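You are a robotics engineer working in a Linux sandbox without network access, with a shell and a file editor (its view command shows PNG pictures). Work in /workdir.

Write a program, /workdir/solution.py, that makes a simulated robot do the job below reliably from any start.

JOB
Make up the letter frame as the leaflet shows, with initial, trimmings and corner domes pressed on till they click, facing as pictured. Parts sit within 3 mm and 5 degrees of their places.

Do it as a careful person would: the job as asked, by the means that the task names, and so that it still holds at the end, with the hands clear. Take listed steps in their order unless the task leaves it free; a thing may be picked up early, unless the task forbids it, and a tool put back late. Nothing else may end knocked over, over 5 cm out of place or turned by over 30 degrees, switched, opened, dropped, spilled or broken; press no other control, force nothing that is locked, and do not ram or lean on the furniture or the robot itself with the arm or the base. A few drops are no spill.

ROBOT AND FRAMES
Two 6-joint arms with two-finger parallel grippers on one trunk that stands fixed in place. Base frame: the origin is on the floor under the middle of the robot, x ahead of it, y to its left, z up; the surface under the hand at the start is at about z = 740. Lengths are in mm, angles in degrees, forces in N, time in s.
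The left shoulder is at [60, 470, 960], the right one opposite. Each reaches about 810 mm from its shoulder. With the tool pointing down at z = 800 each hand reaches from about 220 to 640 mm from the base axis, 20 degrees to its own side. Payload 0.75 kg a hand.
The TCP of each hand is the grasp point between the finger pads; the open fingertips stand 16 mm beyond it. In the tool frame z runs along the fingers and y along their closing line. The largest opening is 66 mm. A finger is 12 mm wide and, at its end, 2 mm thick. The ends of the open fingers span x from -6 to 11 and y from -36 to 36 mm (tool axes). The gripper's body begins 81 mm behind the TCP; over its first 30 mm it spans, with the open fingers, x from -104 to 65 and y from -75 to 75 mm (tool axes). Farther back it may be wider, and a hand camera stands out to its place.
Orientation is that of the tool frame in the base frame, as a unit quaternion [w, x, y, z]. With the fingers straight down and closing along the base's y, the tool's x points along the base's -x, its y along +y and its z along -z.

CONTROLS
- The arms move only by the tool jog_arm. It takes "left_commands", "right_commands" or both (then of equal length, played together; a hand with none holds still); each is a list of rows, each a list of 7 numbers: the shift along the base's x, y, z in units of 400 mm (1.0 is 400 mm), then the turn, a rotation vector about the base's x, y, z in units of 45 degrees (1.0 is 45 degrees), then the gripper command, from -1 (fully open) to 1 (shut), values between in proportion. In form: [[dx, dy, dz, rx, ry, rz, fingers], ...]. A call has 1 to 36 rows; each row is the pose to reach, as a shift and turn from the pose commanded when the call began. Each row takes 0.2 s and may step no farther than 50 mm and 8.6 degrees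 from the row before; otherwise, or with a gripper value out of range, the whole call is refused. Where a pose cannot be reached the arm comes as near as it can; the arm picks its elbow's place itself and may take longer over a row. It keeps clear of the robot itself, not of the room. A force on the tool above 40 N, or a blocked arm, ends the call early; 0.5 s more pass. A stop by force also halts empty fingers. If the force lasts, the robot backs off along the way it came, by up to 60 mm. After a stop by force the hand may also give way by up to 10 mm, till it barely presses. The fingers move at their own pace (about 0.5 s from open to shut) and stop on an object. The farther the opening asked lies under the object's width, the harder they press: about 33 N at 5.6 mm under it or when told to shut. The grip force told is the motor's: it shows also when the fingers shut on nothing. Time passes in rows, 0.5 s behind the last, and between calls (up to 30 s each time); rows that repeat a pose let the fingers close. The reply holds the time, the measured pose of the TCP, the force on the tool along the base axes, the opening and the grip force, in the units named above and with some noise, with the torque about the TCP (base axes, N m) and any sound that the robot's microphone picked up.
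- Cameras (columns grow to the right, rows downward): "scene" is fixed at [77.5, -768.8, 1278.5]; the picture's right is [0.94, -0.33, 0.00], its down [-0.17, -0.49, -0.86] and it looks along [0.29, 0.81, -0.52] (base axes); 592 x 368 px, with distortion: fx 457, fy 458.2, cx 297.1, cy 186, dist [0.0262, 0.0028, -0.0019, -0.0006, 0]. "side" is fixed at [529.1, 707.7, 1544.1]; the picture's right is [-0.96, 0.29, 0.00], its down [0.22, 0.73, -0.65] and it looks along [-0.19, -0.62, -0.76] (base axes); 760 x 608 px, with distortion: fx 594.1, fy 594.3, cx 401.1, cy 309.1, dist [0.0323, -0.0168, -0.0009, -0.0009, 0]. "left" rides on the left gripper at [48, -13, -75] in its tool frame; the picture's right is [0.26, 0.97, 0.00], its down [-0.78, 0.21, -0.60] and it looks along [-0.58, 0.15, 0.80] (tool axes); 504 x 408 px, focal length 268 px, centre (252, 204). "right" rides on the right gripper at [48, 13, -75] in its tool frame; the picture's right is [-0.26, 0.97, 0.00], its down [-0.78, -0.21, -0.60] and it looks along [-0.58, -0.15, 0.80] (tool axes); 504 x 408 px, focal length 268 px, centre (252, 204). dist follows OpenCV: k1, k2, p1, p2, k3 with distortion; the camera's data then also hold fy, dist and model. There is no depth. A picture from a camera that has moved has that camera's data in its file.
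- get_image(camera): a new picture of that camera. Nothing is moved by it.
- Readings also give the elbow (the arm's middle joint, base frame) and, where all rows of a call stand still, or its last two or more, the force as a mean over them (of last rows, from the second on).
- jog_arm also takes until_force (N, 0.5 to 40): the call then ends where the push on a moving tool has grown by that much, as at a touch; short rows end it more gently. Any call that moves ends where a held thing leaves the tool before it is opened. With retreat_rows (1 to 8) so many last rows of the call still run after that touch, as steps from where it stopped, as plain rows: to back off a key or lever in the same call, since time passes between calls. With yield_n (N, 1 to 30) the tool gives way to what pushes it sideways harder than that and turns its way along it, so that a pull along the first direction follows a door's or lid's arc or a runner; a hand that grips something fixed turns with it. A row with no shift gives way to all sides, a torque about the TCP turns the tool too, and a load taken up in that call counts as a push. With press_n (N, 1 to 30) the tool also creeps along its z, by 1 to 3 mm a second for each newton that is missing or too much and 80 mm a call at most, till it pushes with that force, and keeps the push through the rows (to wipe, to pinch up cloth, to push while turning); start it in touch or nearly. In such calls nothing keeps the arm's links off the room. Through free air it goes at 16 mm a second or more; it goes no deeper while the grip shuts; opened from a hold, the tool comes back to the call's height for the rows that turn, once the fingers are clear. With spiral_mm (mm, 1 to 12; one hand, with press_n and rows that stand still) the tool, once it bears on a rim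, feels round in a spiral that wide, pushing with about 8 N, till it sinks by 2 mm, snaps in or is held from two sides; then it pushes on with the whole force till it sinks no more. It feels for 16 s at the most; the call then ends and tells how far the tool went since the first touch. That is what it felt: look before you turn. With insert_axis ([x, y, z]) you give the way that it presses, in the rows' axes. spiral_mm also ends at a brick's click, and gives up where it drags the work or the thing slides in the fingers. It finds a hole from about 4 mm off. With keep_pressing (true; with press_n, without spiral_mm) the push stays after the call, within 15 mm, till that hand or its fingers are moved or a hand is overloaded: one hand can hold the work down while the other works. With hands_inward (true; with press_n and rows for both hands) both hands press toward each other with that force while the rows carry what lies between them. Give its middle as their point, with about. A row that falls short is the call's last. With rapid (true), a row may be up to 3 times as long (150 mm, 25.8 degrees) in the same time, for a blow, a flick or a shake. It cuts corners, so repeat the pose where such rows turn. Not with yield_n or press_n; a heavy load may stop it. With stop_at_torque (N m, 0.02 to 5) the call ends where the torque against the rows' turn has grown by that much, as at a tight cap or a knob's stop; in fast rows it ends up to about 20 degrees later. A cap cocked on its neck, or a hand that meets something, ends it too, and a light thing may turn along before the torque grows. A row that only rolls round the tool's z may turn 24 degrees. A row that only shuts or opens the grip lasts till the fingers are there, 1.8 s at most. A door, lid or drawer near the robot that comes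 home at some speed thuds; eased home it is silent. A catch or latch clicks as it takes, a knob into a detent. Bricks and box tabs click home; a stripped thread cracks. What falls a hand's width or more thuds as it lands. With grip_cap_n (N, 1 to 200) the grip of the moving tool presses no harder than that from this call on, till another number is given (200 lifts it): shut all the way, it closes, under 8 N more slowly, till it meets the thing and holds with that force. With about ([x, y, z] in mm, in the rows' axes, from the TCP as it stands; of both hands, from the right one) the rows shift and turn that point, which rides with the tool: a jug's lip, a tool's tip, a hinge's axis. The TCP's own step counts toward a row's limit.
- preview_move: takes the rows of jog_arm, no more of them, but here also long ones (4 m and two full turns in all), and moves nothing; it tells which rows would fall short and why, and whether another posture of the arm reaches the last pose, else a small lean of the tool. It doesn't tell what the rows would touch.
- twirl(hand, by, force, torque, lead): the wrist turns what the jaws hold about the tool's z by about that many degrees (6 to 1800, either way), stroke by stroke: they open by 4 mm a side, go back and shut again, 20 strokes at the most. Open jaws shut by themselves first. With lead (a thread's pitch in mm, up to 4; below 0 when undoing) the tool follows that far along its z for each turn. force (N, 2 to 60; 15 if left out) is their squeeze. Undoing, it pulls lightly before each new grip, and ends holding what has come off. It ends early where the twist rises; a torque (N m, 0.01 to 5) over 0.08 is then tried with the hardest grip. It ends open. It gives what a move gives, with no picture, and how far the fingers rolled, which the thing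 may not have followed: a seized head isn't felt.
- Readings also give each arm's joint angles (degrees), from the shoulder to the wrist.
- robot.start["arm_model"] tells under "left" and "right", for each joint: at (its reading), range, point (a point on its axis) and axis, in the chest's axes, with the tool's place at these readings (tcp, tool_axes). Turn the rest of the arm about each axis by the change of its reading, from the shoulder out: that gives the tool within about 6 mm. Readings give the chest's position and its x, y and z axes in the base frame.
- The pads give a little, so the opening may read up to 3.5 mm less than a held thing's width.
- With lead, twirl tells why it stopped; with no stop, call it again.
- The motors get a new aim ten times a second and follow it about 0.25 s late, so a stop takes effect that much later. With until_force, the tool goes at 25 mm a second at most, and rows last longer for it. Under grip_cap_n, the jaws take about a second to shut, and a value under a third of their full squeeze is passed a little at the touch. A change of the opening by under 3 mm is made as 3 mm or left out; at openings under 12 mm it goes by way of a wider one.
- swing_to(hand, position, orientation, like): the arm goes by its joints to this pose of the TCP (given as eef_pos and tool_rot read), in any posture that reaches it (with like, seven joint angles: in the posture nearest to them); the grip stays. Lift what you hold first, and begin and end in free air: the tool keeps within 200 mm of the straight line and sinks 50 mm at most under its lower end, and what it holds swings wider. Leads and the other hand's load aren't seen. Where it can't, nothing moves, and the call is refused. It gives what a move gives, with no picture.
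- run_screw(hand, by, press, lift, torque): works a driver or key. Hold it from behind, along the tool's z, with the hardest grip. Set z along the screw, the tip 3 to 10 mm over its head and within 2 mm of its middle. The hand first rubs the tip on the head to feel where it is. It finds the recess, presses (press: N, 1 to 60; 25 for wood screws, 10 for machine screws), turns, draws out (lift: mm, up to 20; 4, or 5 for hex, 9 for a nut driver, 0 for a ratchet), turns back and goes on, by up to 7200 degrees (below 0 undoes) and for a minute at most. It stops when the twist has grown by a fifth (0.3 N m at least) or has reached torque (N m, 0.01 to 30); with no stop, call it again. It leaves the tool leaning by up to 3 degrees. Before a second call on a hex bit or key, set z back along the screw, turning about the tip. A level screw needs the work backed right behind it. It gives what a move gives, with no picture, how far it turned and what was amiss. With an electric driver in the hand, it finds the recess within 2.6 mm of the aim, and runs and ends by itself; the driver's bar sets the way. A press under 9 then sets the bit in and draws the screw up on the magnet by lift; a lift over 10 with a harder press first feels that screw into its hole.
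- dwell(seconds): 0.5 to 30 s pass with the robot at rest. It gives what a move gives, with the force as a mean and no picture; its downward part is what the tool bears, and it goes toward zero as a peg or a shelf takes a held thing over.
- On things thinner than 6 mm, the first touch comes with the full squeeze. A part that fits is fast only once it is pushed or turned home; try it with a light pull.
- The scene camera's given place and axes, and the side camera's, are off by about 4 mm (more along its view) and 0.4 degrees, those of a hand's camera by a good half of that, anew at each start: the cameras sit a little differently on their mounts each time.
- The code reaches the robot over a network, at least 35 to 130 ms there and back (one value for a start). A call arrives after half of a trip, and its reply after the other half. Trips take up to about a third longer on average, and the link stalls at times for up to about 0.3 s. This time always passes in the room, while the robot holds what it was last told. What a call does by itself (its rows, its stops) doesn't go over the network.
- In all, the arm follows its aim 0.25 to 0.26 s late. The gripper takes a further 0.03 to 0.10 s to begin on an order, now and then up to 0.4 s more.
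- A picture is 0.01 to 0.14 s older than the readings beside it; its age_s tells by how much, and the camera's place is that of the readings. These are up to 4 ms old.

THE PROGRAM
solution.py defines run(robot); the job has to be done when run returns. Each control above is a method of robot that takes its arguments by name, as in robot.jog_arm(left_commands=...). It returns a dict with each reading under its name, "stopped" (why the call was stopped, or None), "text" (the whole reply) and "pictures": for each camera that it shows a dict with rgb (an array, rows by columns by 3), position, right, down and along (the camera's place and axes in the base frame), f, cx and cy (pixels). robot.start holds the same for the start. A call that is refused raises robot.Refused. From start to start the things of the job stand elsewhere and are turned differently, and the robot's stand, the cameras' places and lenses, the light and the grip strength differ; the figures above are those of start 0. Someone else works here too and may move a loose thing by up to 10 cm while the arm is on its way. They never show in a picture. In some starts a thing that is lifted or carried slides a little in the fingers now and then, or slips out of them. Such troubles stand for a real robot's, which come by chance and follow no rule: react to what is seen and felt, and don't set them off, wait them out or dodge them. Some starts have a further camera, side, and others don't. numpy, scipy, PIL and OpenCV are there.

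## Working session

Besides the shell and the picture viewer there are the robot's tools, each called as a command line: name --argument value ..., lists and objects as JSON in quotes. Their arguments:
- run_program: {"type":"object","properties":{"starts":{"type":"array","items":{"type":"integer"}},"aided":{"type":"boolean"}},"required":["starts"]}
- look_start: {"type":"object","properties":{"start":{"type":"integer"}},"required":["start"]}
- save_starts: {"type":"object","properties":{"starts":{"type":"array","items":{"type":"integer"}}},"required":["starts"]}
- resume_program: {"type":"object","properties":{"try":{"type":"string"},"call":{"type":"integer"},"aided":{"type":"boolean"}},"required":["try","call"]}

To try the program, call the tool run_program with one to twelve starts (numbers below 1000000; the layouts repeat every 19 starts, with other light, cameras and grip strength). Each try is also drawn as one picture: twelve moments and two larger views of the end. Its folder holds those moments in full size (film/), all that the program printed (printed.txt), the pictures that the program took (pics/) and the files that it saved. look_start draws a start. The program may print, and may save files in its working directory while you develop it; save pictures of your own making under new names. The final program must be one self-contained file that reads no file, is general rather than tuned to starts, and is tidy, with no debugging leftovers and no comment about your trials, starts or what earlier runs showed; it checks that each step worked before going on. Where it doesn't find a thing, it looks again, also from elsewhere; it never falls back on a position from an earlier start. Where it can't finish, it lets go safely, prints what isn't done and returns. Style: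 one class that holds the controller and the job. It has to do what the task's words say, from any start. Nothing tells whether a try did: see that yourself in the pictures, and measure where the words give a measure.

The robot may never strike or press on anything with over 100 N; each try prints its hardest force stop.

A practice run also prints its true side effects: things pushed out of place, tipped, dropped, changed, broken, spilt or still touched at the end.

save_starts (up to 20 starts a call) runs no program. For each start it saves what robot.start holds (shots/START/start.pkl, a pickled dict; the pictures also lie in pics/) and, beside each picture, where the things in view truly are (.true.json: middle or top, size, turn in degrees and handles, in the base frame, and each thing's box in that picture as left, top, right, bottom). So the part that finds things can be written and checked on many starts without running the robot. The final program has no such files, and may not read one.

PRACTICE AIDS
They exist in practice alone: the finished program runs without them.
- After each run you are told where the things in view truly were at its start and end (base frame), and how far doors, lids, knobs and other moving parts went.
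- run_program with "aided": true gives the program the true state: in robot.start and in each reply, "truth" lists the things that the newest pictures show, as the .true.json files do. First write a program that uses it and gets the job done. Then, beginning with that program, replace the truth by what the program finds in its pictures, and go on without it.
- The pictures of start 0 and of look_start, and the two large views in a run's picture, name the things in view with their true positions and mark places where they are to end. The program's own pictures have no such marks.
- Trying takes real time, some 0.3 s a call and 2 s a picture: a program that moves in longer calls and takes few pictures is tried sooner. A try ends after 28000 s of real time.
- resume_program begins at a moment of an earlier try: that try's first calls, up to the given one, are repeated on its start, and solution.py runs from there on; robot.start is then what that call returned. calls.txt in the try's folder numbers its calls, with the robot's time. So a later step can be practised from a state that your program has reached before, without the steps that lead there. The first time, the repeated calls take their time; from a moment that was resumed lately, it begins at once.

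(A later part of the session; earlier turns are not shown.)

```bash
cd /workdir/src && cat d_motion.py
```

```text
class FrameMaker:
    """Drives both arms, keeps track of the parts and does the job."""

    TRIES = 12    # picks for one step

    def __init__(self, robot):
        self.robot = robot
        self.now = robot.start
        self.errors = {hand: np.zeros(30) for hand in HANDS}
        self.aim = {hand: self.readings(hand) for hand in HANDS}
        self.drag = {hand: np.zeros(6) for hand in HANDS}
        self.opening = {hand: FULL_OPENING for hand in HANDS}
        self.green = {hand: None for hand in HANDS}
        self.open_view = {}
        self.active = None
        self.board = flat(500, 0, BOARD_TOP, -90)
        self.tray = self.riser = None
        self.right_limit = -np.inf
        self.sightings = []
        self.fingertips = {}
        self.parts = [Record(kind=KINDS[name], pose=None, done=False, suspect=name == 'card', askew=False,
                             regrips=0, bad_grips=[]) for name, *_ in STEPS]
        self.doubts = []
        self.surveys = 0
        self.held = None
        self.clicks = 0

    # ------------------------------------------------------------ moving the arms

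    def readings(self, hand):
        """The joint angles, sharpened with the reading of the tool's pose."""
        joints = np.array(self.now[f'{hand}_joint angles'])[[0, 1, 3, 4, 5, 6]] * JOINT_SIGNS[hand]
        read = shift(*self.now[f'{hand}_eef_pos'])
        read[:3, :3] = Rotation.from_quat(np.roll(self.now[f'{hand}_tool_rot'], -1)).as_matrix()
        pose, rates = forward(hand, joints), jacobian(hand, joints)
        rows = np.vstack([np.radians(rates[:3]) / .07, rates[3:] / .08, np.eye(6) / .05])
        gaps = np.r_[(read - pose)[:3, 3] / .07, rotation_between(pose, read) / .08, np.zeros(6)]
        return joints + np.linalg.lstsq(rows, gaps, rcond=None)[0]

    def tool(self, hand, joints=None):
        """Where the tool truly is now, or would be at these readings."""
        joints = self.readings(hand) if joints is None else joints
        return forward(hand, joints + joint_error(hand, joints, self.errors[hand]))

    def joints_for(self, hand, pose):
        """The readings at which the tool truly has this pose."""
        joints, errors = backward(hand, pose), self.errors[hand]
        return joints - joint_error(hand, joints - joint_error(hand, joints, errors), errors)

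    def note(self, reply):
        self.now = reply
        heard = ' '.join(line for line in reply['text'].splitlines() if line.startswith('heard'))
        self.clicks += 'snap' in heard or 'click' in heard

    def swing(self, hand, joints):
        """Sets the command outright; rows can only move it from where it stands."""
        pose = forward(hand, joints)
        quaternion = np.roll(Rotation.from_matrix(pose[:3, :3]).as_quat(), 1)
        like = np.insert(joints * JOINT_SIGNS[hand], 2, 0)
        self.note(self.robot.swing_to(hand=hand, position=pose[:3, 3].tolist(),
                                      orientation=quaternion.tolist(), like=like.tolist()))
        self.aim[hand] = np.array(joints, float)

    def play(self, hand, path, opening=None, **options):
        """Commands the joints along a path; raises if the robot stops on the way."""
        if opening is not None:
            self.opening[hand] = float(np.clip(opening, 0, FULL_OPENING))
        steps, last = [], self.aim[hand]
        for joints in np.minimum(path, JOINT_CEILING):
            before, after = forward(hand, last), forward(hand, joints)
            count = int(max(norm((after - before)[:3, 3]) / 40, norm(rotation_between(before, after)) / 7,
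                            abs(joints - last).max() / 7)) + 1
            steps.extend(np.linspace(last, joints, count + 1)[1:])
            last = joints
        for first in range(0, len(steps), 36):
            chunk = np.array(steps[first:first + 36])
            origin, poses = forward(hand, self.aim[hand]), forward(hand, chunk)
            rows = np.c_[(poses - origin)[:, :3, 3] / 400, rotation_between(origin, poses) / 45,
                         np.full(len(chunk), 1 - 2 * self.opening[hand] / FULL_OPENING)]
            self.note(self.robot.jog_arm(**{f'{hand}_commands': rows.tolist()}, **options))
            self.aim[hand] = chunk[-1]
            if self.now['stopped']:
                self.aim[hand] = self.readings(hand)
                raise InterruptedError(f"the {hand} arm was stopped: {self.now['stopped']}")

    def set_fingers(self, hand, opening, **options):
        self.play(hand, [self.aim[hand]] * 6, opening, **options)

    def floor_for_travel(self, points):
        """Least height for a travelling hand: over the table, the robot's stand and the next kit."""
        stand = np.clip(2 * (215 - points[..., 0]), 0, 65)
        neighbour = np.clip(2 * (self.right_limit + 25 - points[..., 1]), 0, 50)
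        return self.board[2, 3] + CARRY_HEIGHT + np.maximum(stand, neighbour)

    def past_leaflet(self, points):
        """How far points lie beyond a plane in front of the leaflet, which leans back."""
        return points[..., 0] - self.board[0, 3] - 115 - .47 * (points[..., 2] - self.board[2, 3] + 8)

    def travel(self, hand, pose, opening=None):
        """Goes by the joints to a pose in free air, lifted and drawn back wherever it must be."""
        if self.active not in (None, hand):
            self.park(self.active)
        self.active = hand
        start, end = self.readings(hand), self.joints_for(hand, pose)
        path = np.linspace(start, end, int(abs(end - start).max() / 3.5) + 2)
        points = hand_points(hand, FULL_OPENING)
        if self.held and self.held.hand == hand:
            points = np.vstack([points, moved(self.held.pose, self.held.part.kind.corners)])
        for _ in range(3):
            world = moved(self.tool(hand, path), points)
            detour = np.c_[-np.maximum(self.past_leaflet(world).max(1), 0), np.zeros(len(path)),
                           np.maximum((self.floor_for_travel(world) - world[..., 2]).max(1), 0)]
            path[:, :3] = arm_joints(hand, joint_frames(hand, path)[4][:, :3, 3] + detour)
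        path = np.vstack([path, end, end])
        self.play(hand, path + play_of_joints(hand, path)[0], opening)
        middle, width = play_of_joints(hand, end)
        if (abs(self.readings(hand) - end) > width + 1).any():
            self.swing(hand, end + middle)

    def glide(self, hand, pose, step=15, opening=None):
        """Goes straight to a pose nearby, leading each joint by its friction."""
        start, joints = self.tool(hand), self.readings(hand)
        offset, rotation = (pose - start)[:3, 3], rotation_between(start, pose)
        count = int(max(norm(offset) / step, norm(rotation) / 5)) + 1
        path = []
        for share in np.arange(1, count + 1) / count:
            between = screw(np.r_[0, 0, 0, rotation * share]) @ start
            between[:3, 3] = start[:3, 3] + offset * share
            target = self.joints_for(hand, between)
            self.drag[hand] = np.clip((target - joints) * count / .1, -1, 1)
            middle, width = play_of_joints(hand, target)
            lead = middle + self.drag[hand] * width
            path += [target + lead] if path else [joints + lead, target + lead]
            joints = target
        self.play(hand, path + path[-1:], opening)

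    def rise(self, hand, height, step=8):
        self.glide(hand, shift(z=height) @ self.tool(hand), step)

    def nudge(self, hand, step):
        """Turns joints by a small step, first taking up the friction of those that reverse."""
        drag, width = np.sign(step), play_of_joints(hand, self.aim[hand])[1]
        self.play(hand, [self.aim[hand] + step + (drag - self.drag[hand]) * width] * 2)
        self.drag[hand] = drag

    def settle(self, hand, point, goal, tolerance, headroom=0):
        """Brings a tool point to a goal or, with headroom, on to the shoulder's arc above it."""
        start = self.aim[hand]
        for tries in range(16):
            rates = np.radians(jacobian(hand, self.readings(hand), point)[:3, :3])
            level = rates - np.outer(rates[:, 1], rates[2] / rates[2, 1])
            gap = goal - spot_of(self.tool(hand), point)
            aside = norm(gap - rates[:, 1] * gap[2] / rates[2, 1])
            slack = 1 + tries / 8
            there = aside < slack * tolerance and (headroom or abs(gap[2]) < slack * .7)
            if there or abs(self.aim[hand] - start).max() > 4:
                break
            step = np.clip(np.linalg.solve(rates, gap), -2, 2)
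            step[norm(level * step, axis=0) < .6 * tolerance] = 0
            climb = gap[2] - rates[2, 2] * step[2]
            if headroom:
                climb = climb + headroom + 1.5 if -climb < headroom else 0
            step[1] = climb / rates[2, 1] if abs(climb) > .5 else 0
            self.nudge(hand, np.r_[.85 * step, 0, 0, 0])

    def lower_onto(self, hand, pose, point):
        """Brings the tool down to a pose with one of its points exactly in place; the shoulder goes last."""
        goal = spot_of(pose, point)
        outward = (goal - SHOULDER[hand])[:2]
        self.glide(hand, shift(z=9) @ pose, 8)
        self.glide(hand, shift(*1.5 * outward / norm(outward), 5) @ pose, 4)
        self.settle(hand, point, goal, .4, headroom=2)
        rate = np.radians(jacobian(hand, self.readings(hand), point)[2, 1])
        self.nudge(hand, np.array([0, (goal - spot_of(self.tool(hand), point))[2] / rate, 0, 0, 0, 0]))

    def bear_down(self, hand, point, forces, floor, pivots=(), depth=0):
        """Pushes a tool point straight down with each force in turn, following what gives way.

        A force is given with the height that the point must have come under before it is used.
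        If it sticks after sinking by a depth, the tool sways about each pivot in turn, for a second hole
        to find its peg. Ends at a click or at the floor, eases off, and gives the height that was reached.
        """
        rest, clicks, top = self.aim[hand], self.clicks, spot_of(self.tool(hand), point)[2]
        rates = jacobian(hand, self.readings(hand), point)
        down = np.degrees(np.linalg.solve(rates, [0, 0, -1, 0, 0, 0]))
        lead = (np.clip(down / .02, -1, 1) - self.drag[hand]) * play_of_joints(hand, rest)[1]

        def command(force):
            sunk = max(top - height, 0)
            return rest + down * sunk + lead * min(sunk / 3, 1) - force * rates[2] / STIFFNESS

        def push(force):
            nonlocal height
            moving = True
            while moving and self.clicks == clicks and height > floor and self.now[f'{hand}_ft_force'][2] < 35:
                self.play(hand, [command(force)] * 2)
                before, height = height, spot_of(self.tool(hand), point)[2]
                moving = before - height > .6

        height = top
        for force, entry in forces:
            if height < entry:
                push(force)
        for pivot, angle in product(pivots, (2, -2, 3.5, -3.5)):
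            if floor + 2.5 < height < top - depth + .5:
                spin = np.linalg.solve(jacobian(hand, self.readings(hand), pivot), [0, 0, 0, 0, 0, 1])
                self.play(hand, command(6) + np.outer(angle * np.sin(np.linspace(0, np.pi, 14)), spin))
                push(6)
                self.trace('swayed', angle, height - floor)
        self.play(hand, [command(0), command(-4)])
        return height

    def park(self, hand):
        self.travel(hand, shift(290, 400 * SIDE[hand], 900) @ pointing(-10 * SIDE[hand], 0))
        self.active = None

    def look(self, hand):
        """A picture from the hand's camera, taken once the arm has come to rest."""
        for _ in range(8):
            before = self.readings(hand)
            self.note(self.robot.dwell(seconds=.5))
            if abs(self.readings(hand) - before).max() < .15:
                break
        picture = self.robot.get_image(camera=hand)['pictures'][hand]
        mount = camera_mount(hand, self.errors[hand])
        view = make_view(picture, self.tool(hand) @ mount, mount, self.now[f'{hand}_gripper_width'])
        view.green = self.green[hand]
        return view

    # ------------------------------------------------------------ calibration

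    def find_board(self):
        """Finds the board roughly, with a fixed camera or else from above with a hand."""
        found = []
        for camera in self.robot.start['pictures']:
            if camera not in HANDS:
                found.append(board_in(make_view(self.robot.get_image(camera=camera)['pictures'][camera])))
        for hand, x in product(HANDS, (440, 360, 500)):
            if found and min(misfit for misfit, _ in found) < .3:
                break
            self.travel(hand, shift(x, 100 * SIDE[hand], 950) @ pointing(-45 * SIDE[hand], 0))
            found.append(board_in(self.look(hand)))
            self.park(hand)
        misfit, board = min(found, key=lambda pair: pair[0])
        if misfit > 1:
            raise RuntimeError('the board was not found')
        self.board = board

    def calibration_poses(self, hand, view):
        """Poses that show many pegs, each as unlike those before it as can be; the highest first."""
        x, y, z, heading, tilt = np.array(list(product(
            range(-150, 31, 45), range(-60, 151, 42), (55, 100), range(-180, 180, 20), (0, 20, 40)))).T
        middle = self.board[:3, 3]
        poses = shift(middle[0] + x, middle[1] + y * SIDE[hand], middle[2] + z) @ pointing(heading, tilt)
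        joints = backward(hand, poses)
        world = moved(poses, hand_points(hand, FULL_OPENING))
        free = (self.past_leaflet(world).max(1) < -20) & (world[..., 2] > self.floor_for_travel(world)).all(1)
        cameras = Record(**{**vars(view), 'pose': poses @ CAMERA_MOUNT[hand]})
        pegs = moved(self.board, PEGS)
        rays = cameras.pose[:, None, :3, 3] - pegs
        shown = sample(cv2.erode(view.clear, np.ones((15, 15))), project(cameras, pegs)) > 0
        shown = (shown & (rays[..., 2] > .42 * norm(rays, axis=-1))).sum(1)
        usable = free & (strain(joints) < 2) & (shown >= 7)
        poses, joints = poses[usable], joints[usable] * [2, 2, 1, .7, 1, .7]
        chosen = np.argmax((shown + z / 20 - tilt / 10)[usable])
        distance = np.full(len(poses), np.inf)
        while distance[chosen] > 0:
            yield poses[chosen]
            distance = np.minimum(distance, norm(joints - joints[chosen], axis=1))
            chosen = distance.argmax()

    def calibrate(self, hand):
        """Learns an arm's joint errors and its camera's mount from pictures of the pegs."""
        self.open_view[hand], good, greens, views = self.look(hand), 0, [], []
        for tries, pose in enumerate(self.calibration_poses(hand, self.open_view[hand])):
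            if good >= 12 or tries >= 26:
                break
            self.travel(hand, pose)
            view = self.look(hand)
            views.append(view)
            numbers, pixels = match_pegs(view, self.board, 60 if good < 3 else 25)
            if len(set(numbers)) >= (5 if good else 7):
                self.sightings.append(Record(hand=hand, joints=self.readings(hand), numbers=numbers,
                                             pixels=pixels, focal=view.focal, centre=view.centre))
                self.adjust_calibration()
                good = sum(seen.hand == hand for seen in self.sightings)
                felt = project(view, moved(self.board, np.vstack([circle(30, 0), circle(60, 0)])))
                greens.extend(sample(view.image, felt)[sample(view.clear, felt) > 0])
        if good < 6:
            raise RuntimeError(f'the {hand} camera does not make out the pegs')
        self.green[hand] = np.median(greens, 0)
        for _ in range(2):
            self.fingertips[hand] = Record(pixels=fingertips_in(views, camera_mount(hand, self.errors[hand])),
                                           focal=view.focal, centre=view.centre)
            self.adjust_calibration()

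    def adjust_calibration(self):
        """Fits both arms and the board to all sightings; drops one that doesn't agree."""
        x, y, z = self.board[:3, 3]
        start = np.r_[self.errors['left'], self.errors['right'], x, y, z, yaw_of(self.board)]

        def misses(values):
            pegs, result = moved(flat(*values[60:]), PEGS), {}
            for hand, errors in zip(HANDS, values[:60].reshape(2, 30)):
                own = [index for index, seen in enumerate(self.sightings) if seen.hand == hand]
                joints = np.reshape([self.sightings[index].joints for index in own], (-1, 6))
                for index, pose in zip(own, camera_pose(hand, joints, errors)):
                    seen = self.sightings[index]
                    result[index] = project(Record(pose=pose, **vars(seen)), pegs[seen.numbers]) - seen.pixels
            return [result[index].ravel() for index in sorted(result)]

        def residuals(values, softness):
            miss = np.concatenate(misses(values)) / .35
            errors = dict(zip(HANDS, values[:60].reshape(2, 30)))
            tips = [project(Record(pose=camera_mount(hand, errors[hand]), **vars(seen)), OPEN_TIPS) - seen.pixels
                    for hand, seen in self.fingertips.items()]
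            return np.r_[miss / (1 + softness * miss ** 2) ** .25, np.ravel(tips) / .25,
                         values[:60] / np.tile(ERROR_SPREAD, 2), (values[62] - BOARD_TOP) / .3]

        values = least_squares(residuals, start, args=(0,), max_nfev=6).x
        values = least_squares(residuals, values, args=(.25,), max_nfev=12).x
        misfits = [np.percentile(abs(miss), 70) for miss in misses(values)]
        if max(misfits) > 2.5:
            del self.sightings[int(np.argmax(misfits))]
            values = least_squares(residuals, start, args=(.25,)).x if self.sightings else start
        self.errors = dict(zip(HANDS, values[:60].reshape(2, 30)))
        self.board = flat(*values[60:])

    def prepare(self):
        for hand in HANDS:
            pose = shift(290, 400 * SIDE[hand], 940) @ pointing(-10 * SIDE[hand], 0)
            self.swing(hand, backward(hand, pose))
        self.find_board()
        for hand in HANDS:
            self.calibrate(hand)
```

```bash
cd /workdir/src && sed -n 1,330p e_job.py
```

```text
    # ------------------------------------------------------------ finding the parts

    def look_at(self, points, distance, headings=range(0, 360, 15), unlike=()):
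        """A picture of some points, from as steeply above and with as little strain as can be.

        Given earlier views, it is taken by the same hand from another side than those.
        """
        heading, tilt = np.array(list(product(headings, range(-15, 50, 10)))).T
        middle, choices = points.mean(0), []
        for hand in HANDS:
            centre = spot_of(CAMERA_MOUNT[hand], distance * np.array([0, -.366, .93]))
            poses = shift(*middle) @ turn(2, heading) @ turn(1, 180 - tilt) @ shift(*-centre)
            lowest = moved(poses, hand_points(hand, FULL_OPENING))
            poses = shift(z=np.maximum((self.floor_for_travel(lowest) - lowest[..., 2]).max(1), 0)) @ poses
            cameras = Record(**{**vars(self.open_view[hand]), 'pose': poses @ CAMERA_MOUNT[hand]})
            shown = sample(cv2.erode(cameras.clear, np.ones((21, 21))), project(cameras, points)).mean(1)
            world = moved(poses, hand_points(hand, FULL_OPENING))
            beyond = np.maximum(self.past_leaflet(world), 170 - world[..., 0]).max(1)
            costs = (strain(backward(hand, poses)) + 15 * (1 - shown) + ((tilt + 10) / 25) ** 2
                     + np.maximum(beyond, 0) / 3 + (hand != self.active) * (1 + 6 * len(unlike)))
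            for other in unlike:
                rays = [(pose[..., :3, 3] - middle) / distance for pose in (cameras.pose, other.pose)]
                costs += 10 * np.exp(-(norm(rays[0] - rays[1], axis=1) / .6) ** 2)
            choices.append((costs.min(), hand, poses[costs.argmin()]))
        _, hand, pose = min(choices, key=lambda choice: choice[0])
        self.travel(hand, pose, FULL_OPENING)
        return self.look(hand)

    def close_view(self, kind, pose, unlike=()):
        return self.look_at(moved(pose, kind.corners), 130 + .6 * kind.size, unlike=unlike)

    def level_at(self, x, y):
        """Height of the fitted card, the board, the tray's floor or the table at a spot."""
        card = [(CARD, self.parts[0].pose)] if self.parts[0].done else []
        for shape, pose in card + [(BOARD, self.board), (TRAY.shape, self.tray)]:
            *half, top = shape.solids[0].max(0)
            if (abs(spot_of(inverse(pose), (x, y, 0))[:2]) < half).all():
                return pose[2, 3] + top
        return TABLE_TOP

    def lying(self, kind, x, y, yaw):
        """The pose of a part that lies level at a spot; the card may lie on its riser."""
        raised = kind.shape is CARD and self.riser is not None and norm(self.riser[:2, 3] - [x, y]) < 20
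        return flat(x, y, RISER_TOP if raised else self.level_at(x, y), yaw)

    def table_chart(self, views, corner, cells, pitch):
        chart = mosaic(views, corner, cells, pitch)
        paint(chart.free, corner, pitch, TABLE, self.board, 1)
        return chart

    def plausible(self, chart, kind):
        """Weights for where a kind may lie: left of the next kit, small parts mostly in the tray,
        and less so where it was sought in vain."""
        x, y = np.moveaxis(chart.grid, -1, 0)
        weights = np.float32(y > self.right_limit) * chart.free
        if kind.size < 60:
            weights *= .6 * (x < self.board[0, 3] + 120)
            paint(weights, chart.corner, chart.pitch, TRAY.shape, self.tray, 1)
        for doubted, spot in self.doubts:
            if doubted is kind:
                weights[norm(chart.grid - spot, axis=-1) < 15] *= .7
        return weights

    def survey(self, sought=None):
        """Looks the whole table over, each time from other places; tells whether all loose parts show."""
        variant, views = self.surveys % 3, []
        self.surveys += 1
        for u, v in ((-340, -165), (-340, 20), (-115, -165), (-115, 0), (115, 0), (115, -165), (330, -165), (330, 20)):
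            spot = spot_of(self.board, (u, v - 15 * variant, 0))
            headings = np.arange(-20, 21, 10) - np.sign(spot[1]) * 25 * variant
            views.append(self.look_at(moved(shift(*spot), circle(20, 0)), 320 - 30 * variant, headings=headings))
        chart = self.table_chart(views, MAP_CORNER, tuple(MAP_SIZE // 2), 2.)
        _, x, y, yaw = best_match(chart, TRAY)
        self.tray = flat(x, y, TRAY_FLOOR, yaw)
        self.right_limit = moved(self.tray, TRAY_RIM.solids[0])[:, 1].min() - 10
        return self.share_out(chart, sought)

    def share_out(self, chart, sought):
        """Gives each loose part its best patch, the sought kind and then the clearest first."""
        queue, complete = [], True
        for part in self.parts:
            if part.done:
                strike_out(chart, part)
            else:
                queue.append((np.inf, part))
        while queue:
            _, part = queue.pop(0)
            score, x, y, yaw = best_match(chart, part.kind, self.plausible(chart, part.kind))
            evidence = score * np.sqrt(part.kind.size) * (1.5 if part.kind is sought else 1)
            if queue and evidence < queue[0][0]:
                queue = [(min(bound, evidence) if other.kind is part.kind else bound, other) for bound, other in queue]
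                queue = sorted([(evidence, part)] + queue, key=lambda entry: -entry[0])
            elif score > .13:
                part.pose = self.lying(part.kind, x, y, yaw)
                strike_out(chart, part)
            else:
                complete = False
        return complete

    def find_near(self, view, part):
        """The best level pose of a part in a view of where it was thought to lie, and its score."""
        kind, expected = part.kind, part.pose[:2, 3]
        reach = 110 + kind.size / 2
        chart = self.table_chart([view], expected - reach, (int(reach / .75),) * 2, 1.5)
        near = norm(chart.grid - expected, axis=-1) < 20
        for other in self.parts:
            if other is not part and other.pose is not None:
                strike_out(chart, other)
        if kind.size > 150:
            paint(chart.free, chart.corner, chart.pitch, kind.shape, part.pose, 1)
        match, x, y, yaw = best_match(chart, kind, np.where(near, 1, .7 * self.plausible(chart, kind)))
        if match < .1:
            (x, y), yaw = expected, yaw_of(part.pose)
        pose, score = measure(view, kind, self.lying(kind, x, y, yaw))
        self.trace('inspect', kind.name, match, score, pose[:3, 3], yaw_of(pose), pose[:2, 3] - expected)
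        return pose, score

    def inspect(self, part):
        """Looks closely at a loose part, from several sides if it may lie askew; tells whether it was measured."""
        kind, part.askew = part.kind, False
        for _ in range(3):
            expected, views = part.pose, [self.close_view(kind, part.pose)]
            part.pose, score = self.find_near(views[0], part)
            if norm((part.pose - expected)[:2, 3]) < 20:
                break
        if score > .58 and not part.suspect:
            return True
        for _ in range(2):
            views.append(self.close_view(kind, part.pose, views))
        pose, agreement = measure_askew(views, kind, part.pose)
        level = flat(*pose[:3, 3], yaw_of(pose))
        if kind.shape is CARD and self.riser is None and abs(pose[2, 3] - RISER_TOP) < 3:
            self.riser = shift(z=RISER_TOP - pose[2, 3]) @ level
            part.pose, score = self.riser, 0
        lowest = moved(pose, kind.corners)[:, 2].min() - part.pose[2, 3]
        self.trace('askew', agreement, pose[:3, 3], slope_of(pose), lowest)
        upright = best_fit(views, kind.shape, NEARBY @ part.pose, [3, 3, 1.5, 1, 1, 6])[1]
        self.trace('upright', upright)
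        clearer = agreement > np.clip(.5, upright + .04, upright + .25)
        if clearer and (slope_of(pose) > min(12, 500 / kind.size) or lowest > 3):
            part.pose, part.askew = pose, True
            return True
        part.pose, score = max([(part.pose, score)] + [self.find_near(view, part) for view in views[1:]],
                               key=lambda fit: fit[1])
        if score < .5:
            self.doubts.append((kind, part.pose[:2, 3]))
        return score >= .5

    # ------------------------------------------------------------ choosing grips

    def fittings(self):
        """The pegs and pins of the board, and the parts that are in their places, in board axes."""
        pegs = [peg_shape(u, v, 11 if z > 5 else 7) for u, v, z in PEGS]
        pins = [peg_shape(u, v, 19, 2.5) for u, v in PINS]
        placed = [part for part in self.parts if part.done]
        return joined(pegs + pins + [part.kind.shape for part in placed],
                      [np.eye(4)] * len(pegs + pins) + [inverse(self.board) @ part.pose for part in placed])

    def relief(self, part):
        """Height charts of all but one part, widened a little and widened by a safe margin."""
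        x, y = np.mgrid[:MAP_SIZE[0], :MAP_SIZE[1]] + MAP_CORNER[:, None, None]
        leaflet = max(self.board[0, 3] + 122, moved(part.pose, part.kind.corners)[:, 0].max() + 25)
        chart = np.float32(TABLE_TOP + np.maximum.reduce([(x - leaflet) / .47, 92 * (x < 171),
                                                          85 * (y < self.right_limit - 10), 0 * x]))
        things = [(TRAY_RIM, self.tray), (TRAY.shape, self.tray), (HOLDERS, self.board), (BOARD, self.board),
                  (RISER, self.riser), (self.fittings(), self.board)]
        things += [(other.kind.shape, other.pose) for other in self.parts if other is not part and not other.done]
        for shape, pose in things:
            if pose is not None:
                paint(chart, MAP_CORNER, 1, shape, pose)
        return [cv2.dilate(chart, cv2.getStructuringElement(cv2.MORPH_ELLIPSE, (size, size))) for size in (3, 11)]

    def grips_for(self, part):
        """Tool poses in a part's axes, with their widths and what each costs in itself."""
        kind, foot = part.kind, footing(part)
        if foot is not None:
            return face_grips(kind, foot)
        u, v, widest, width, toll, rough, heading, tilt, roll = np.array(
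            [(*spot, width, toll, number >= len(kind.grips), *angles)
             for number, (spot, width, headings, tilts, toll) in enumerate(kind.grips + kind.rough_grips)
             for angles in product(headings, range(-115, 156, 10) if part.askew else tilts, kind.rolls)]).T
        usual = np.clip(tilt, -25, 65)
        clearance = max(kind.clearance, self.level_at(*part.pose[:2, 3]) - part.pose[2, 3] + .7)
        height = np.maximum(clearance, widest - 9) + tip_drop(usual) - width / 2 * np.sin(np.radians(abs(roll)))
        ahead = np.maximum(widest - height, 0) * np.tan(np.radians(usual))
        poses = flat(u, v, height, heading) @ shift(ahead) @ turn(0, roll) @ pointing(0, tilt)
        costs = toll + (np.hypot(u, v) / 45) ** 2 + abs(roll) * .8
        if part.askew:
            costs += ((part.pose @ poses)[:, 2, 1] / .2) ** 2
        else:
            costs += (tilt / np.where(tilt > 0, 30, 20)) ** 2
        for bad in part.bad_grips:
            costs += 4 * np.exp(-(norm(rotation_between(poses, bad), axis=1) / 12) ** 2)
        return Record(poses=poses, widths=width, costs=costs, rough=rough)

    def grip_costs(self, hand, grips, pose, relief, margin):
        """What each grip costs at a pose of the part, by the arm's strain and by what is in the way."""
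        tools = pose @ grips.poses
        costs = np.maximum(strain(backward(hand, tools)), strain(backward(hand, shift(z=35) @ tools)))
        near_limit = (costs > 3) & (costs < 130)
        if near_limit.any():
            costs[near_limit] = np.maximum(*[strain(self.joints_for(hand, shift(z=z) @ tools[near_limit])) for z in (0, 35)])
        for width in set(grips.widths[costs < 100]):
            chosen = (costs < 100) & (grips.widths == width)
            points = hand_points(hand, min(width + margin, FULL_OPENING))
            world = moved(tools[chosen], points)
            heights = world[..., 2] - 5 * (points[:, 2] < -30)
            hard, soft = ((sample(chart, world[..., 1::-1] - MAP_CORNER[::-1]) - heights).max(1) for chart in relief)
            costs[chosen] += 100 * (hard > 1.5) + np.clip(soft - 1.5, 0, 2)
            near_stand = (world[..., 0].min(1) < 215) & (hard <= 1.5)
            if near_stand.any():
                drop = world[near_stand, :, 2].min(1) - self.level_at(*pose[:2, 3]) + 2
                gap = stand_gap(hand, self.joints_for(hand, shift(z=-drop) @ tools[chosen][near_stand]))
                costs[np.flatnonzero(chosen)[near_stand]] += np.maximum(16 - gap, 0) * 1.5 + 60 * (gap < 4)
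        return costs

    def costs_at(self, grips, pose, relief, margin):
        return np.array([self.grip_costs(hand, grips, pose, relief, margin) for hand in HANDS])

    def best_move(self, grips, costs):
        """The cheapest hand and grip, given what they cost at the ends of a move."""
        side, number = np.unravel_index((costs + grips.costs).argmin(), costs.shape)
        return Record(cost=costs[side, number] + grips.costs[number], hand=HANDS[side], grip=grips.poses[number],
                      width=grips.widths[number], rest=None)

    def resting_places(self, part, relief):
        """Poses in which a part may be put down: where it lies, or between the arms.

        They are level; but a part that was found on an edge leans so that it falls on its underside.
        """
        kind, foot = part.kind, footing(part)
        leaning = np.eye(4) if foot is None else foot @ turn(1, -48) @ inverse(foot)
        grid = moved(self.board, level_loop(list(product(range(-195, 196, 15), range(-200, 1, 10))), 0))
        grid[:, 2] = TABLE_TOP
        spots = [self.lying(kind, *part.pose[:2, 3], 0)[:3, 3]]
        footprint = np.vstack([kind.corners * share for share in np.linspace(0, 1.1, 12)])
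        footprint = np.unique(np.round(footprint[:, :2] / 4), axis=0) * 4
        yaws = yaw_of(self.board) + np.arange(0, 360, 15 if kind.size > 50 else 30)
        taken = []
        for spot in spots + sorted(grid, key=lambda spot: np.hypot(spot[0] - 60, abs(spot[1]) + 470)):
            if len(taken) < 6 and all(norm(spot - other) > 28 for other in taken):
                poses = flat(*spot, yaws)
                under = sample(relief[1], moved(poses, level_loop(footprint, 0))[..., 1::-1] - MAP_CORNER[::-1])
                free = under.max(1) < spot[2] + .5
                if spot[2] == RISER_TOP:
                    free &= abs(wrapped(yaws - yaw_of(self.riser), 180)) < 25
                if free.any():
                    taken.append(spot)
                    yield from poses[free] @ leaning

    def endings(self, kind, place, early):
        """Ways on to the pegs: upright or leaning, and guided all the way or let go early."""
        for yaw, lean in product(range(0, 360, kind.period or 30), kind.leans):
            if early or lean == 0 or (abs(lean) <= 12 and not kind.clicks):
                leaning = turn(2, -yaw) @ kind.hinge @ turn(0, lean) @ inverse(kind.hinge) @ turn(2, yaw)
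                yield Record(place=place @ turn(2, yaw), lean=leaning, early=early, toll=(lean / 5) ** 2 + 3 * (lean != 0) + 8 * early,
                             height=kind.peg - 4 if early else 1.5 + abs(lean) / 5)

    def plan(self, part, place):
        """The next move: to the part's place if one grip serves for both ends, or else to a resting place."""
        relief, grips = self.relief(part), self.grips_for(part)
        taking, endings = self.costs_at(grips, part.pose, relief, 14), []
        for early in (False, True):
            if not any((ending.costs + grips.costs).min() < 12 for ending in endings):
                for ending in self.endings(part.kind, place, early):
                    pose = self.board @ ending.place @ shift(z=ending.height) @ ending.lean
                    ending.costs = self.costs_at(grips, pose, relief, 6) + ending.toll + 40 * grips.rough
                    endings.append(ending)
        setting = np.min([ending.costs for ending in endings], 0)
        ending = min(endings, key=lambda ending: (taking + ending.costs + grips.costs).min())
        best = self.best_move(grips, taking + ending.costs + 1000 * part.askew)
        best.ending, toll = ending, 4 + 4 * part.regrips
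        for rest in self.resting_places(part, relief) if best.cost > toll + 1 else []:
            there = self.costs_at(grips, rest, relief, 14)
            move = self.best_move(grips, taking + there)
            move.rest = rest
            if not part.askew:
                move.cost += toll + self.best_move(grips, there + setting).cost
            best = min(best, move, key=lambda move: move.cost)
        return best

    # ------------------------------------------------------------ handling

    def pick_up(self, part, move):
        """Finds a part from just above it, feels its support and grips it; tells whether it is held."""
        hand, kind, opening = move.hand, part.kind, min(move.width + 14, FULL_OPENING)
        self.travel(hand, shift(z=33) @ part.pose @ move.grip, opening)
        view = self.look(hand)
        if part.askew:
            pose, score = best_fit([view], kind.shape, NEARBY @ part.pose, [3, 3, .01, .01, .01, .01], shift(*part.pose[:3, 3]))
            self.trace('above', hand, score, (pose - part.pose)[:2, 3])
            pose = pose if score > .45 else part.pose
            self.lower_onto(hand, pose @ move.grip, PINCH)
            return self.grip(part, move, pose)
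        pose, score = locate(view, kind, part.pose, 3)
        self.trace('above', hand, score, (pose - part.pose)[:2, 3], wrapped(yaw_of(pose) - yaw_of(part.pose)))
        if score < .35 or norm((pose - part.pose)[:2, 3]) > 8:
            return False
        rise = self.feel_level(hand, pose @ move.grip, self.level_at(*pose[:2, 3]), opening)
        self.trace('rise', rise)
        if abs(rise) > 5.5:
            self.rise(hand, 35)
            return False
        return self.grip(part, move, locate(view, kind, shift(z=rise) @ pose, 2)[0])

    def grip(self, part, move, pose):
        """Shuts the fingers on a part, follows how that moves it, and lifts it; tells whether it is held."""
        hand, kind, opening = move.hand, part.kind, self.opening[move.hand]
        self.glide(hand, pose @ move.grip, 4)
        self.settle(hand, PINCH, spot_of(pose @ move.grip, PINCH), .6)
        view = self.look(hand)
        if kind.size < 60 and not part.askew:
            seen, score = locate(view, kind, pose, 1)
            self.trace('between', score, (seen - pose)[:2, 3], rotation_between(pose, seen)[2])
            if score > .5 and (norm((seen - pose)[:2, 3]) > 1.5 or norm(rotation_between(pose, seen)) > 1.5):
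                pose = seen
        edges = traced(view, kind.shape, pose)
        self.set_fingers(hand, 0, grip_cap_n=kind.squeeze)
        view = self.look(hand)
        tool, width = self.tool(hand), self.now[f'{hand}_gripper_width']
        centred = shift(*-(inverse(tool) @ pose @ move.grip)[1, 3] * tool[:3, 1]) @ pose
        gripped, score = follow(view, edges, centred, [1.3, .7, 1.05, .01, .01, kind.swivel], pinch_frame(tool))
        self.trace('shut', width, score, (inverse(pinch_frame(tool)) @ (gripped - centred))[:3, 3], wrapped(yaw_of(gripped) - yaw_of(pose)))
        if not (width > .6 * move.width if part.askew else abs(width - move.width) < 3 and score > .36):
            self.let_go(hand, opening)
            return False
        in_tool = inverse(tool) @ (gripped if score > .36 else centred)
        self.held = Record(hand=hand, part=part, pose=in_tool, first_pose=in_tool, width=width,
                           edges=traced(view, kind.shape, tool @ in_tool))
        self.rise(hand, 12 + 10 * part.askew, 4)
```

```bash
cd /workdir/src && sed -n 331,640p e_job.py; cat z_run.py
```

```text
        return True

    def feel_level(self, hand, tool, level, opening):
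        """Touches the support with the open fingertips; gives how much higher it is than was thought."""
        tips = np.vstack([finger_points(opening, side)[:6] for side in (1, -1)])
        lowest = moved(tool, tips)[:, 2]
        tip = tips[lowest < lowest.min() + .3].mean(0)
        self.lower_onto(hand, shift(z=level - lowest.min()) @ tool, tip)
        return self.bear_down(hand, tip, [(4, np.inf)], level - 7) + TOUCH_GIVE - level

    def set_lightly(self, pose):
        """Lowers the held part till it bears; gives how much higher than this pose that is."""
        hand, point = self.held.hand, self.held.pose[:3, 3]
        self.lower_onto(hand, self.tool_for(shift(z=1) @ pose), point)
        return self.bear_down(hand, point, [(3.5, np.inf)], pose[2, 3] - 6) + TOUCH_GIVE - pose[2, 3]

    def check_hold(self, view):
        """Follows the held part's sliding in the fingers; tells whether its pose is still well known."""
        held, kind, tool = self.held, self.held.part.kind, self.tool(self.held.hand)
        frame, first = pinch_frame(tool), tool @ held.first_pose
        pose, score = follow(view, held.edges, first, [.3, .05, 1.5, .1, 3, kind.swivel], frame)
        _, tipped, turned = frame[:3, :3].T @ rotation_between(first, pose)
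        self.trace('hover', score, (inverse(frame) @ (pose - first))[[0, 2], 3], tipped, turned, self.now[f'{held.hand}_gripper_width'])
        if not self.still_holding():
            raise InterruptedError(f'the {kind.name} slipped out of the fingers')
        if score > .3:
            held.pose = inverse(tool) @ pose
        return score > .3 and abs(tipped) < 10 and abs(turned) < 3 and norm((pose - first)[:3, 3]) < 4

    def still_holding(self):
        return self.held is not None and self.now[f'{self.held.hand}_gripper_width'] > .5 * self.held.width

    def let_go(self, hand, opening):
        self.held = None
        self.play(hand, [self.aim[hand]] * 4, opening)
        if abs(self.tool(hand)[2, 1]) > .3:    # one finger lies under the part
            self.glide(hand, self.tool(hand) @ shift(z=-25), 3)
        self.rise(hand, 35, 7)

    def put_down(self, pose):
        hand, part = self.held.hand, self.held.part
        self.travel(hand, shift(z=30) @ pose @ inverse(self.held.pose))
        sure = self.check_hold(self.look(hand))
        rise = self.set_lightly(pose)
        self.trace('down', rise)
        part.pose, part.suspect = pose, part.askew or not sure or abs(rise) > 3.5
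        part.regrips, part.askew = part.regrips + (not part.askew), False
        self.let_go(hand, self.held.width + 10)

    def set_aside(self):
        """Puts the held part down wherever that is easiest."""
        held, relief = self.held, self.relief(self.held.part)
        grips = Record(poses=inverse(held.pose)[None], widths=np.array([held.width]))
        self.put_down(min(self.resting_places(held.part, relief),
                          key=lambda rest: self.grip_costs(held.hand, grips, rest, relief, 10)[0]))

    def recover(self):
        """After a stop: frees the hand, and notes where a part that slipped out has fallen."""
        hand, held = self.active, self.held
        self.note(self.robot.dwell(seconds=1))
        if self.still_holding():
            self.rise(hand, 20)
            return self.set_aside()
        if held:
            pose = self.tool(hand) @ held.pose
            held.part.pose = self.lying(held.part.kind, *pose[:2, 3], yaw_of(pose))
            held.part.suspect = True
        self.let_go(hand, self.now[f'{hand}_gripper_width'] + 10)

    # ------------------------------------------------------------ fitting a part

    def feel_goal(self, goal, raised):
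        """Sharpens the held part's place by setting it on the peg beside its hole, and by the sight of that peg."""
        hand, kind = self.held.hand, self.held.part.kind
        view = self.look(hand)
        self.check_hold(view)
        rise = self.set_lightly(goal @ raised @ shift(*5 * self.held.pose[1, :3]))
        self.rise(hand, 10 - min(rise, 0), 4)
        felt = shift(z=rise if abs(rise) < 4 else 0) @ goal
        if kind.size > 60:
            self.trace('felt', rise)
            return felt
        peg = PIN_IN_HOLE if kind.shape is DOME else peg_shape(0, 0, kind.peg)
        seen, score = best_fit([view], peg, NEARBY @ felt, [3, 3, .01, .01, .01, .01], None, (3, 2, 1.3, .9, .7))
        self.trace('felt', rise, score, (inverse(pinch_frame(self.tool(hand))) @ (seen - felt))[:2, 3])
        return seen if score > .58 and norm((seen - felt)[:2, 3]) < 4 else felt

    def tool_for(self, pose):
        """The tool pose that brings the held part to a pose; one that has tipped is levelled if the arm allows."""
        held = self.held
        levelled, as_gripped = pose @ inverse(held.pose), pose @ inverse(held.first_pose)
        as_gripped[:3, 3] += pose[:3, 3] - spot_of(as_gripped, held.pose[:3, 3])
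        strains = strain(self.joints_for(held.hand, np.array([levelled, as_gripped])))
        return levelled if strains[0] < strains[1] + 4 else as_gripped

    def set_on_pegs(self, ending):
        """Lowers the held part on to its pegs, feeling round if it misses; tells whether it is on."""
        held, goal = self.held, self.board @ ending.place
        hand, kind = held.hand, held.part.kind
        raised = shift(z=kind.peg) @ ending.lean
        self.travel(hand, shift(z=28) @ goal @ raised @ inverse(held.pose))
        if ending.early or kind.size < 60:
            goal = self.feel_goal(goal, raised)
        over, misses = goal @ raised, []
        top, home = over[2, 3], kind.clicks and kind.size < 60 and not ending.early
        floor = top - kind.peg + (-1.5 if home else ending.height)
        entered = top - 2 if ending.early else top - 3 if home or ending.toll else floor + 2.5
        forces = [(4, np.inf), (8, np.inf), (11, np.inf)]
        forces += [(force, entered) for force in range(14, int(.8 * kind.squeeze) + 1, 3) if home]
        while len(misses) < 9 and self.check_hold(self.look(hand)):
            tool, point = self.tool_for(over), held.pose[:3, 3]
            self.lower_onto(hand, shift(*likeliest_entry(misses), -.5) @ tool, point)
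            self.trace('at', (inverse(pinch_frame(tool)) @ np.r_[spot_of(self.tool(hand), point) - over[:3, 3], 0])[:3])
            holes = sorted((spot_of(held.pose, hole) for hole in kind.holes), key=norm)
            height = self.bear_down(hand, point, forces, floor, [] if ending.toll else holes, 0 if misses else 3.5)
            self.trace('set', *pinch_frame(tool)[:2, :2].T @ likeliest_entry(misses), height - goal[2, 3], self.clicks)
            if height < entered:
                return True
            spot = (spot_of(self.tool(hand), point) - over[:3, 3])[:2]
            misses.append((spot, height < top - (.9 if kind.size < 60 else 2.5)))
            if height < top - 2.5:
                self.check_hold(self.look(hand))
                self.glide(hand, shift(*spot) @ self.tool_for(over), 3)
            self.rise(hand, top + 9 - spot_of(self.tool(hand), point)[2], 4)
        return False

    def press(self, part, crown, force, offset=(0, 0)):
        """Presses on a spot of a part with the shut fingertips, ever harder till it clicks."""
        heading, tilt = np.array(list(product(ALL_ROUND, range(0, 66, 5)))).T
        tips = finger_points(0, 1)
        contact = np.where(tilt[:, None] > 3, tips[0], tips[2])
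        grips = Record(poses=turn(2, heading) @ turn(1, 180 - tilt) @ shift(*-contact.T), widths=0 * tilt,
                       costs=(tilt / 25) ** 2)
        costs = self.costs_at(grips, shift(*spot_of(part.pose, crown)), self.relief(part), 0)
        move = self.best_move(grips, costs + [[2 * (hand != self.active)] for hand in HANDS])
        hand, point = move.hand, inverse(move.grip)[:3, 3]
        self.travel(hand, shift(*spot_of(part.pose, crown) + [0, 0, 30]) @ move.grip, 20)
        pose, score = locate(self.look(hand), part.kind, part.pose, 2)
        spot = spot_of(pose if score > .55 and norm((pose - part.pose)[:2, 3]) < 3.5 else part.pose, crown)
        tool = shift(*spot) @ move.grip
        self.set_fingers(hand, 0, grip_cap_n=200)
        self.lower_onto(hand, shift(*pinch_frame(tool)[:3, :3] @ [*offset, 1]) @ tool, point)
        height = self.bear_down(hand, point, [(push, np.inf) for push in range(6, force + 1, 5)],
                                self.board[2, 3] + crown[2] - 3)
        self.trace('pressed', hand, move.cost, score, (pose - part.pose)[:2, 3], offset, height - spot[2], self.clicks)
        self.rise(hand, 35)
        self.play(hand, [self.aim[hand]] * 3, 30)

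    def straighten(self, part, twist):
        """Turns a part on its peg, as far toward a twist as one grip allows."""
        relief, grips = self.relief(part), self.grips_for(part)
        twist = np.clip(twist, -45, 45)
        ends = part.pose @ turn(2, [0, twist])
        swings = np.array([np.ptp(backward(hand, ends[:, None] @ grips.poses), axis=0).max(1) for hand in HANDS])
        move = self.best_move(grips, sum(self.costs_at(grips, end, relief, 8) for end in ends) + 100 * (swings > 90))
        self.trace('straighten', move.hand, move.cost, twist)
        if move.cost < 100:
            self.travel(move.hand, shift(z=33) @ part.pose @ move.grip, move.width + 8)
            pose, _ = locate(self.look(move.hand), part.kind, part.pose, 2)
            self.lower_onto(move.hand, shift(z=1) @ pose @ move.grip, PINCH)
            self.set_fingers(move.hand, 0, grip_cap_n=part.kind.squeeze)
            self.glide(move.hand, shift(z=1) @ pose @ turn(2, twist) @ move.grip, 2)
            self.trace('twisted', self.now[f'{move.hand}_gripper_width'])
            self.let_go(move.hand, move.width + 6)

    def facing_error(self, part, goal):
        """How far a part on its peg is turned from its place; None if it isn't seen there."""
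        kind, views = part.kind, []
        pose, score = locate(self.look(self.active), kind, part.pose, 2)
        while score < .6 or norm((pose - goal)[:2, 3]) > 3.5:
            self.trace('unsure', score, (inverse(goal) @ pose)[:3, 3], wrapped(yaw_of(pose) - yaw_of(goal)))
            if len(views) == 2:
                return None
            views.append(self.close_view(kind, goal, views))
            pose, score = measure(views[-1], kind, part.pose)
        self.trace('placed', score, (inverse(goal) @ pose)[:3, 3], wrapped(yaw_of(pose) - yaw_of(goal)))
        return wrapped(yaw_of(pose) - yaw_of(goal)) if kind.period else 0

    def secure(self, part, goal, clicks):
        """Presses a part on its peg till it has clicked, and turns it as pictured; tells whether it is so."""
        kind, offsets, twists = part.kind, list(PRESS_OFFSETS), 0
        while True:
            error = self.facing_error(part, goal)
            if error is None:
                return self.clicks > clicks
            part.pose = goal @ flat(0, 0, 1.5 * (self.clicks == clicks), error)
            if kind.size < 60 and abs(error) > 3 + twists / 2 and twists < 4 + abs(error) // 45:
                self.straighten(part, -error)
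                twists += 1
            elif self.clicks == clicks and offsets:
                self.press(part, kind.crowns[0], 36, offsets.pop(0))
            else:
                break
        if self.clicks == clicks or abs(error) > 5:
            raise RuntimeError(f'the {kind.name} is on its peg but would not ' + ('turn' if self.clicks > clicks else 'click'))
        return True

    def bed_in(self, part, goal):
        """Sees that the card or a moulding lies flat on its pegs, tapping it down if not; tells whether it does."""
        kind = part.kind
        crowns = np.array(kind.crowns, float)
        span = crowns[0] - crowns[1]
        for taps in range(4):
            views = [self.close_view(kind, goal)]
            views.append(self.close_view(kind, goal, views))
            starts = [goal @ screw(np.r_[0, 0, lift, np.cross(span, [0, 0, 1]) / norm(span) * slope])
                      for lift, slope in ((0, 0), (kind.peg, 0), (kind.peg / 2, 5), (kind.peg / 2, -5))]
            part.pose, score = best_fit(views, kind.shape, starts, [2, 2, 3, 3, 3, 2])
            gaps = moved(inverse(goal) @ part.pose, crowns) - crowns
            self.trace('bedded', score, gaps, slope_of(part.pose))
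            if score < .5 or abs(gaps[:, :2]).max() > 4:
                break
            if gaps[:, 2].max() < 4:
                return True
            if taps < 3:
                self.press(part, crowns[gaps[:, 2].argmax()], 11)
        return False

    def advance(self, part, place, clicks):
        """Brings a part one move nearer to its place; gives its pose there once it sits right."""
        kind = part.kind
        if not self.inspect(part):
            self.survey(kind)
            return None
        goal = self.board @ place
        if kind.clicks and not part.askew and norm((part.pose - goal)[:2, 3]) < 3.5:
            return goal if self.secure(part, goal, clicks) else None
        move = self.plan(part, place)
        self.trace('plan', move.hand, move.cost, 'tilt', 180 - slope_of(move.grip), 'rest', (move.rest[:3, 3], yaw_of(move.rest))
                   if move.rest is not None else ('lean', slope_of(move.ending.lean), move.ending.early))
        if move.cost > 100:
            raise RuntimeError(f'no grip brings the {kind.name} to its place')
        if not self.pick_up(part, move):
            part.suspect = True
            part.bad_grips.append(move.grip)
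            if len(part.bad_grips) % 2 == 0:
                self.survey(kind)
        elif move.rest is not None:
            self.put_down(move.rest)
        elif self.set_on_pegs(move.ending):
            goal = self.board @ move.ending.place
            part.pose, part.suspect = goal, True
            self.let_go(move.hand, self.held.width + 6)
            if self.secure(part, goal, clicks) if kind.clicks else self.bed_in(part, goal):
                return goal
        else:
            part.bad_grips.append(move.grip)
            self.set_aside()
        return None

    def fit_part(self, name, place):
        """Does one step of the leaflet, trying again where something goes wrong."""
        clicks, stopped = self.clicks, False
        for _ in range(self.TRIES):
            try:
                if stopped:
                    self.recover()
                    stopped = False
                loose = [part for part in self.parts if part.kind.name == name and not part.done]
                if all(part.pose is None for part in loose):
                    self.survey(KINDS[name])
                    continue
                part = min((part for part in loose if part.pose is not None),
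                           key=lambda part: norm((part.pose - self.board @ place)[:2, 3]))
                goal = self.advance(part, place, clicks)
                if goal is not None:
                    part.pose, part.done = goal, True
                    return
            except (InterruptedError, self.robot.Refused) as stop:
                print(stop)
                self.trace('STOP', stop)
                stopped = True
        raise RuntimeError(f'the {name} would not go on')

    def trace(self, *values):
        pass

    def withdraw(self):
        """Puts down what is still held and takes the hand clear."""
        for _ in range(3):
            try:
                if self.held:
                    self.recover()
                if self.active:
                    self.park(self.active)
                return
            except (InterruptedError, self.robot.Refused) as stop:
                print(stop)

    def do_job(self):
        try:
            self.prepare()
            while not self.survey() and self.surveys < 3:
                print('Not all parts were seen; looking again.')
            for name, *place in STEPS:
                self.fit_part(name, flat(*place))
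        except (RuntimeError, InterruptedError, self.robot.Refused) as trouble:
            print('Stopped:', trouble)
        self.withdraw()
        missing = [part.kind.name for part in self.parts if not part.done]
        print('Not done: ' + ', '.join(missing) if missing else 'The frame is made up.')


def run(robot):
    FrameMaker(robot).do_job()
```

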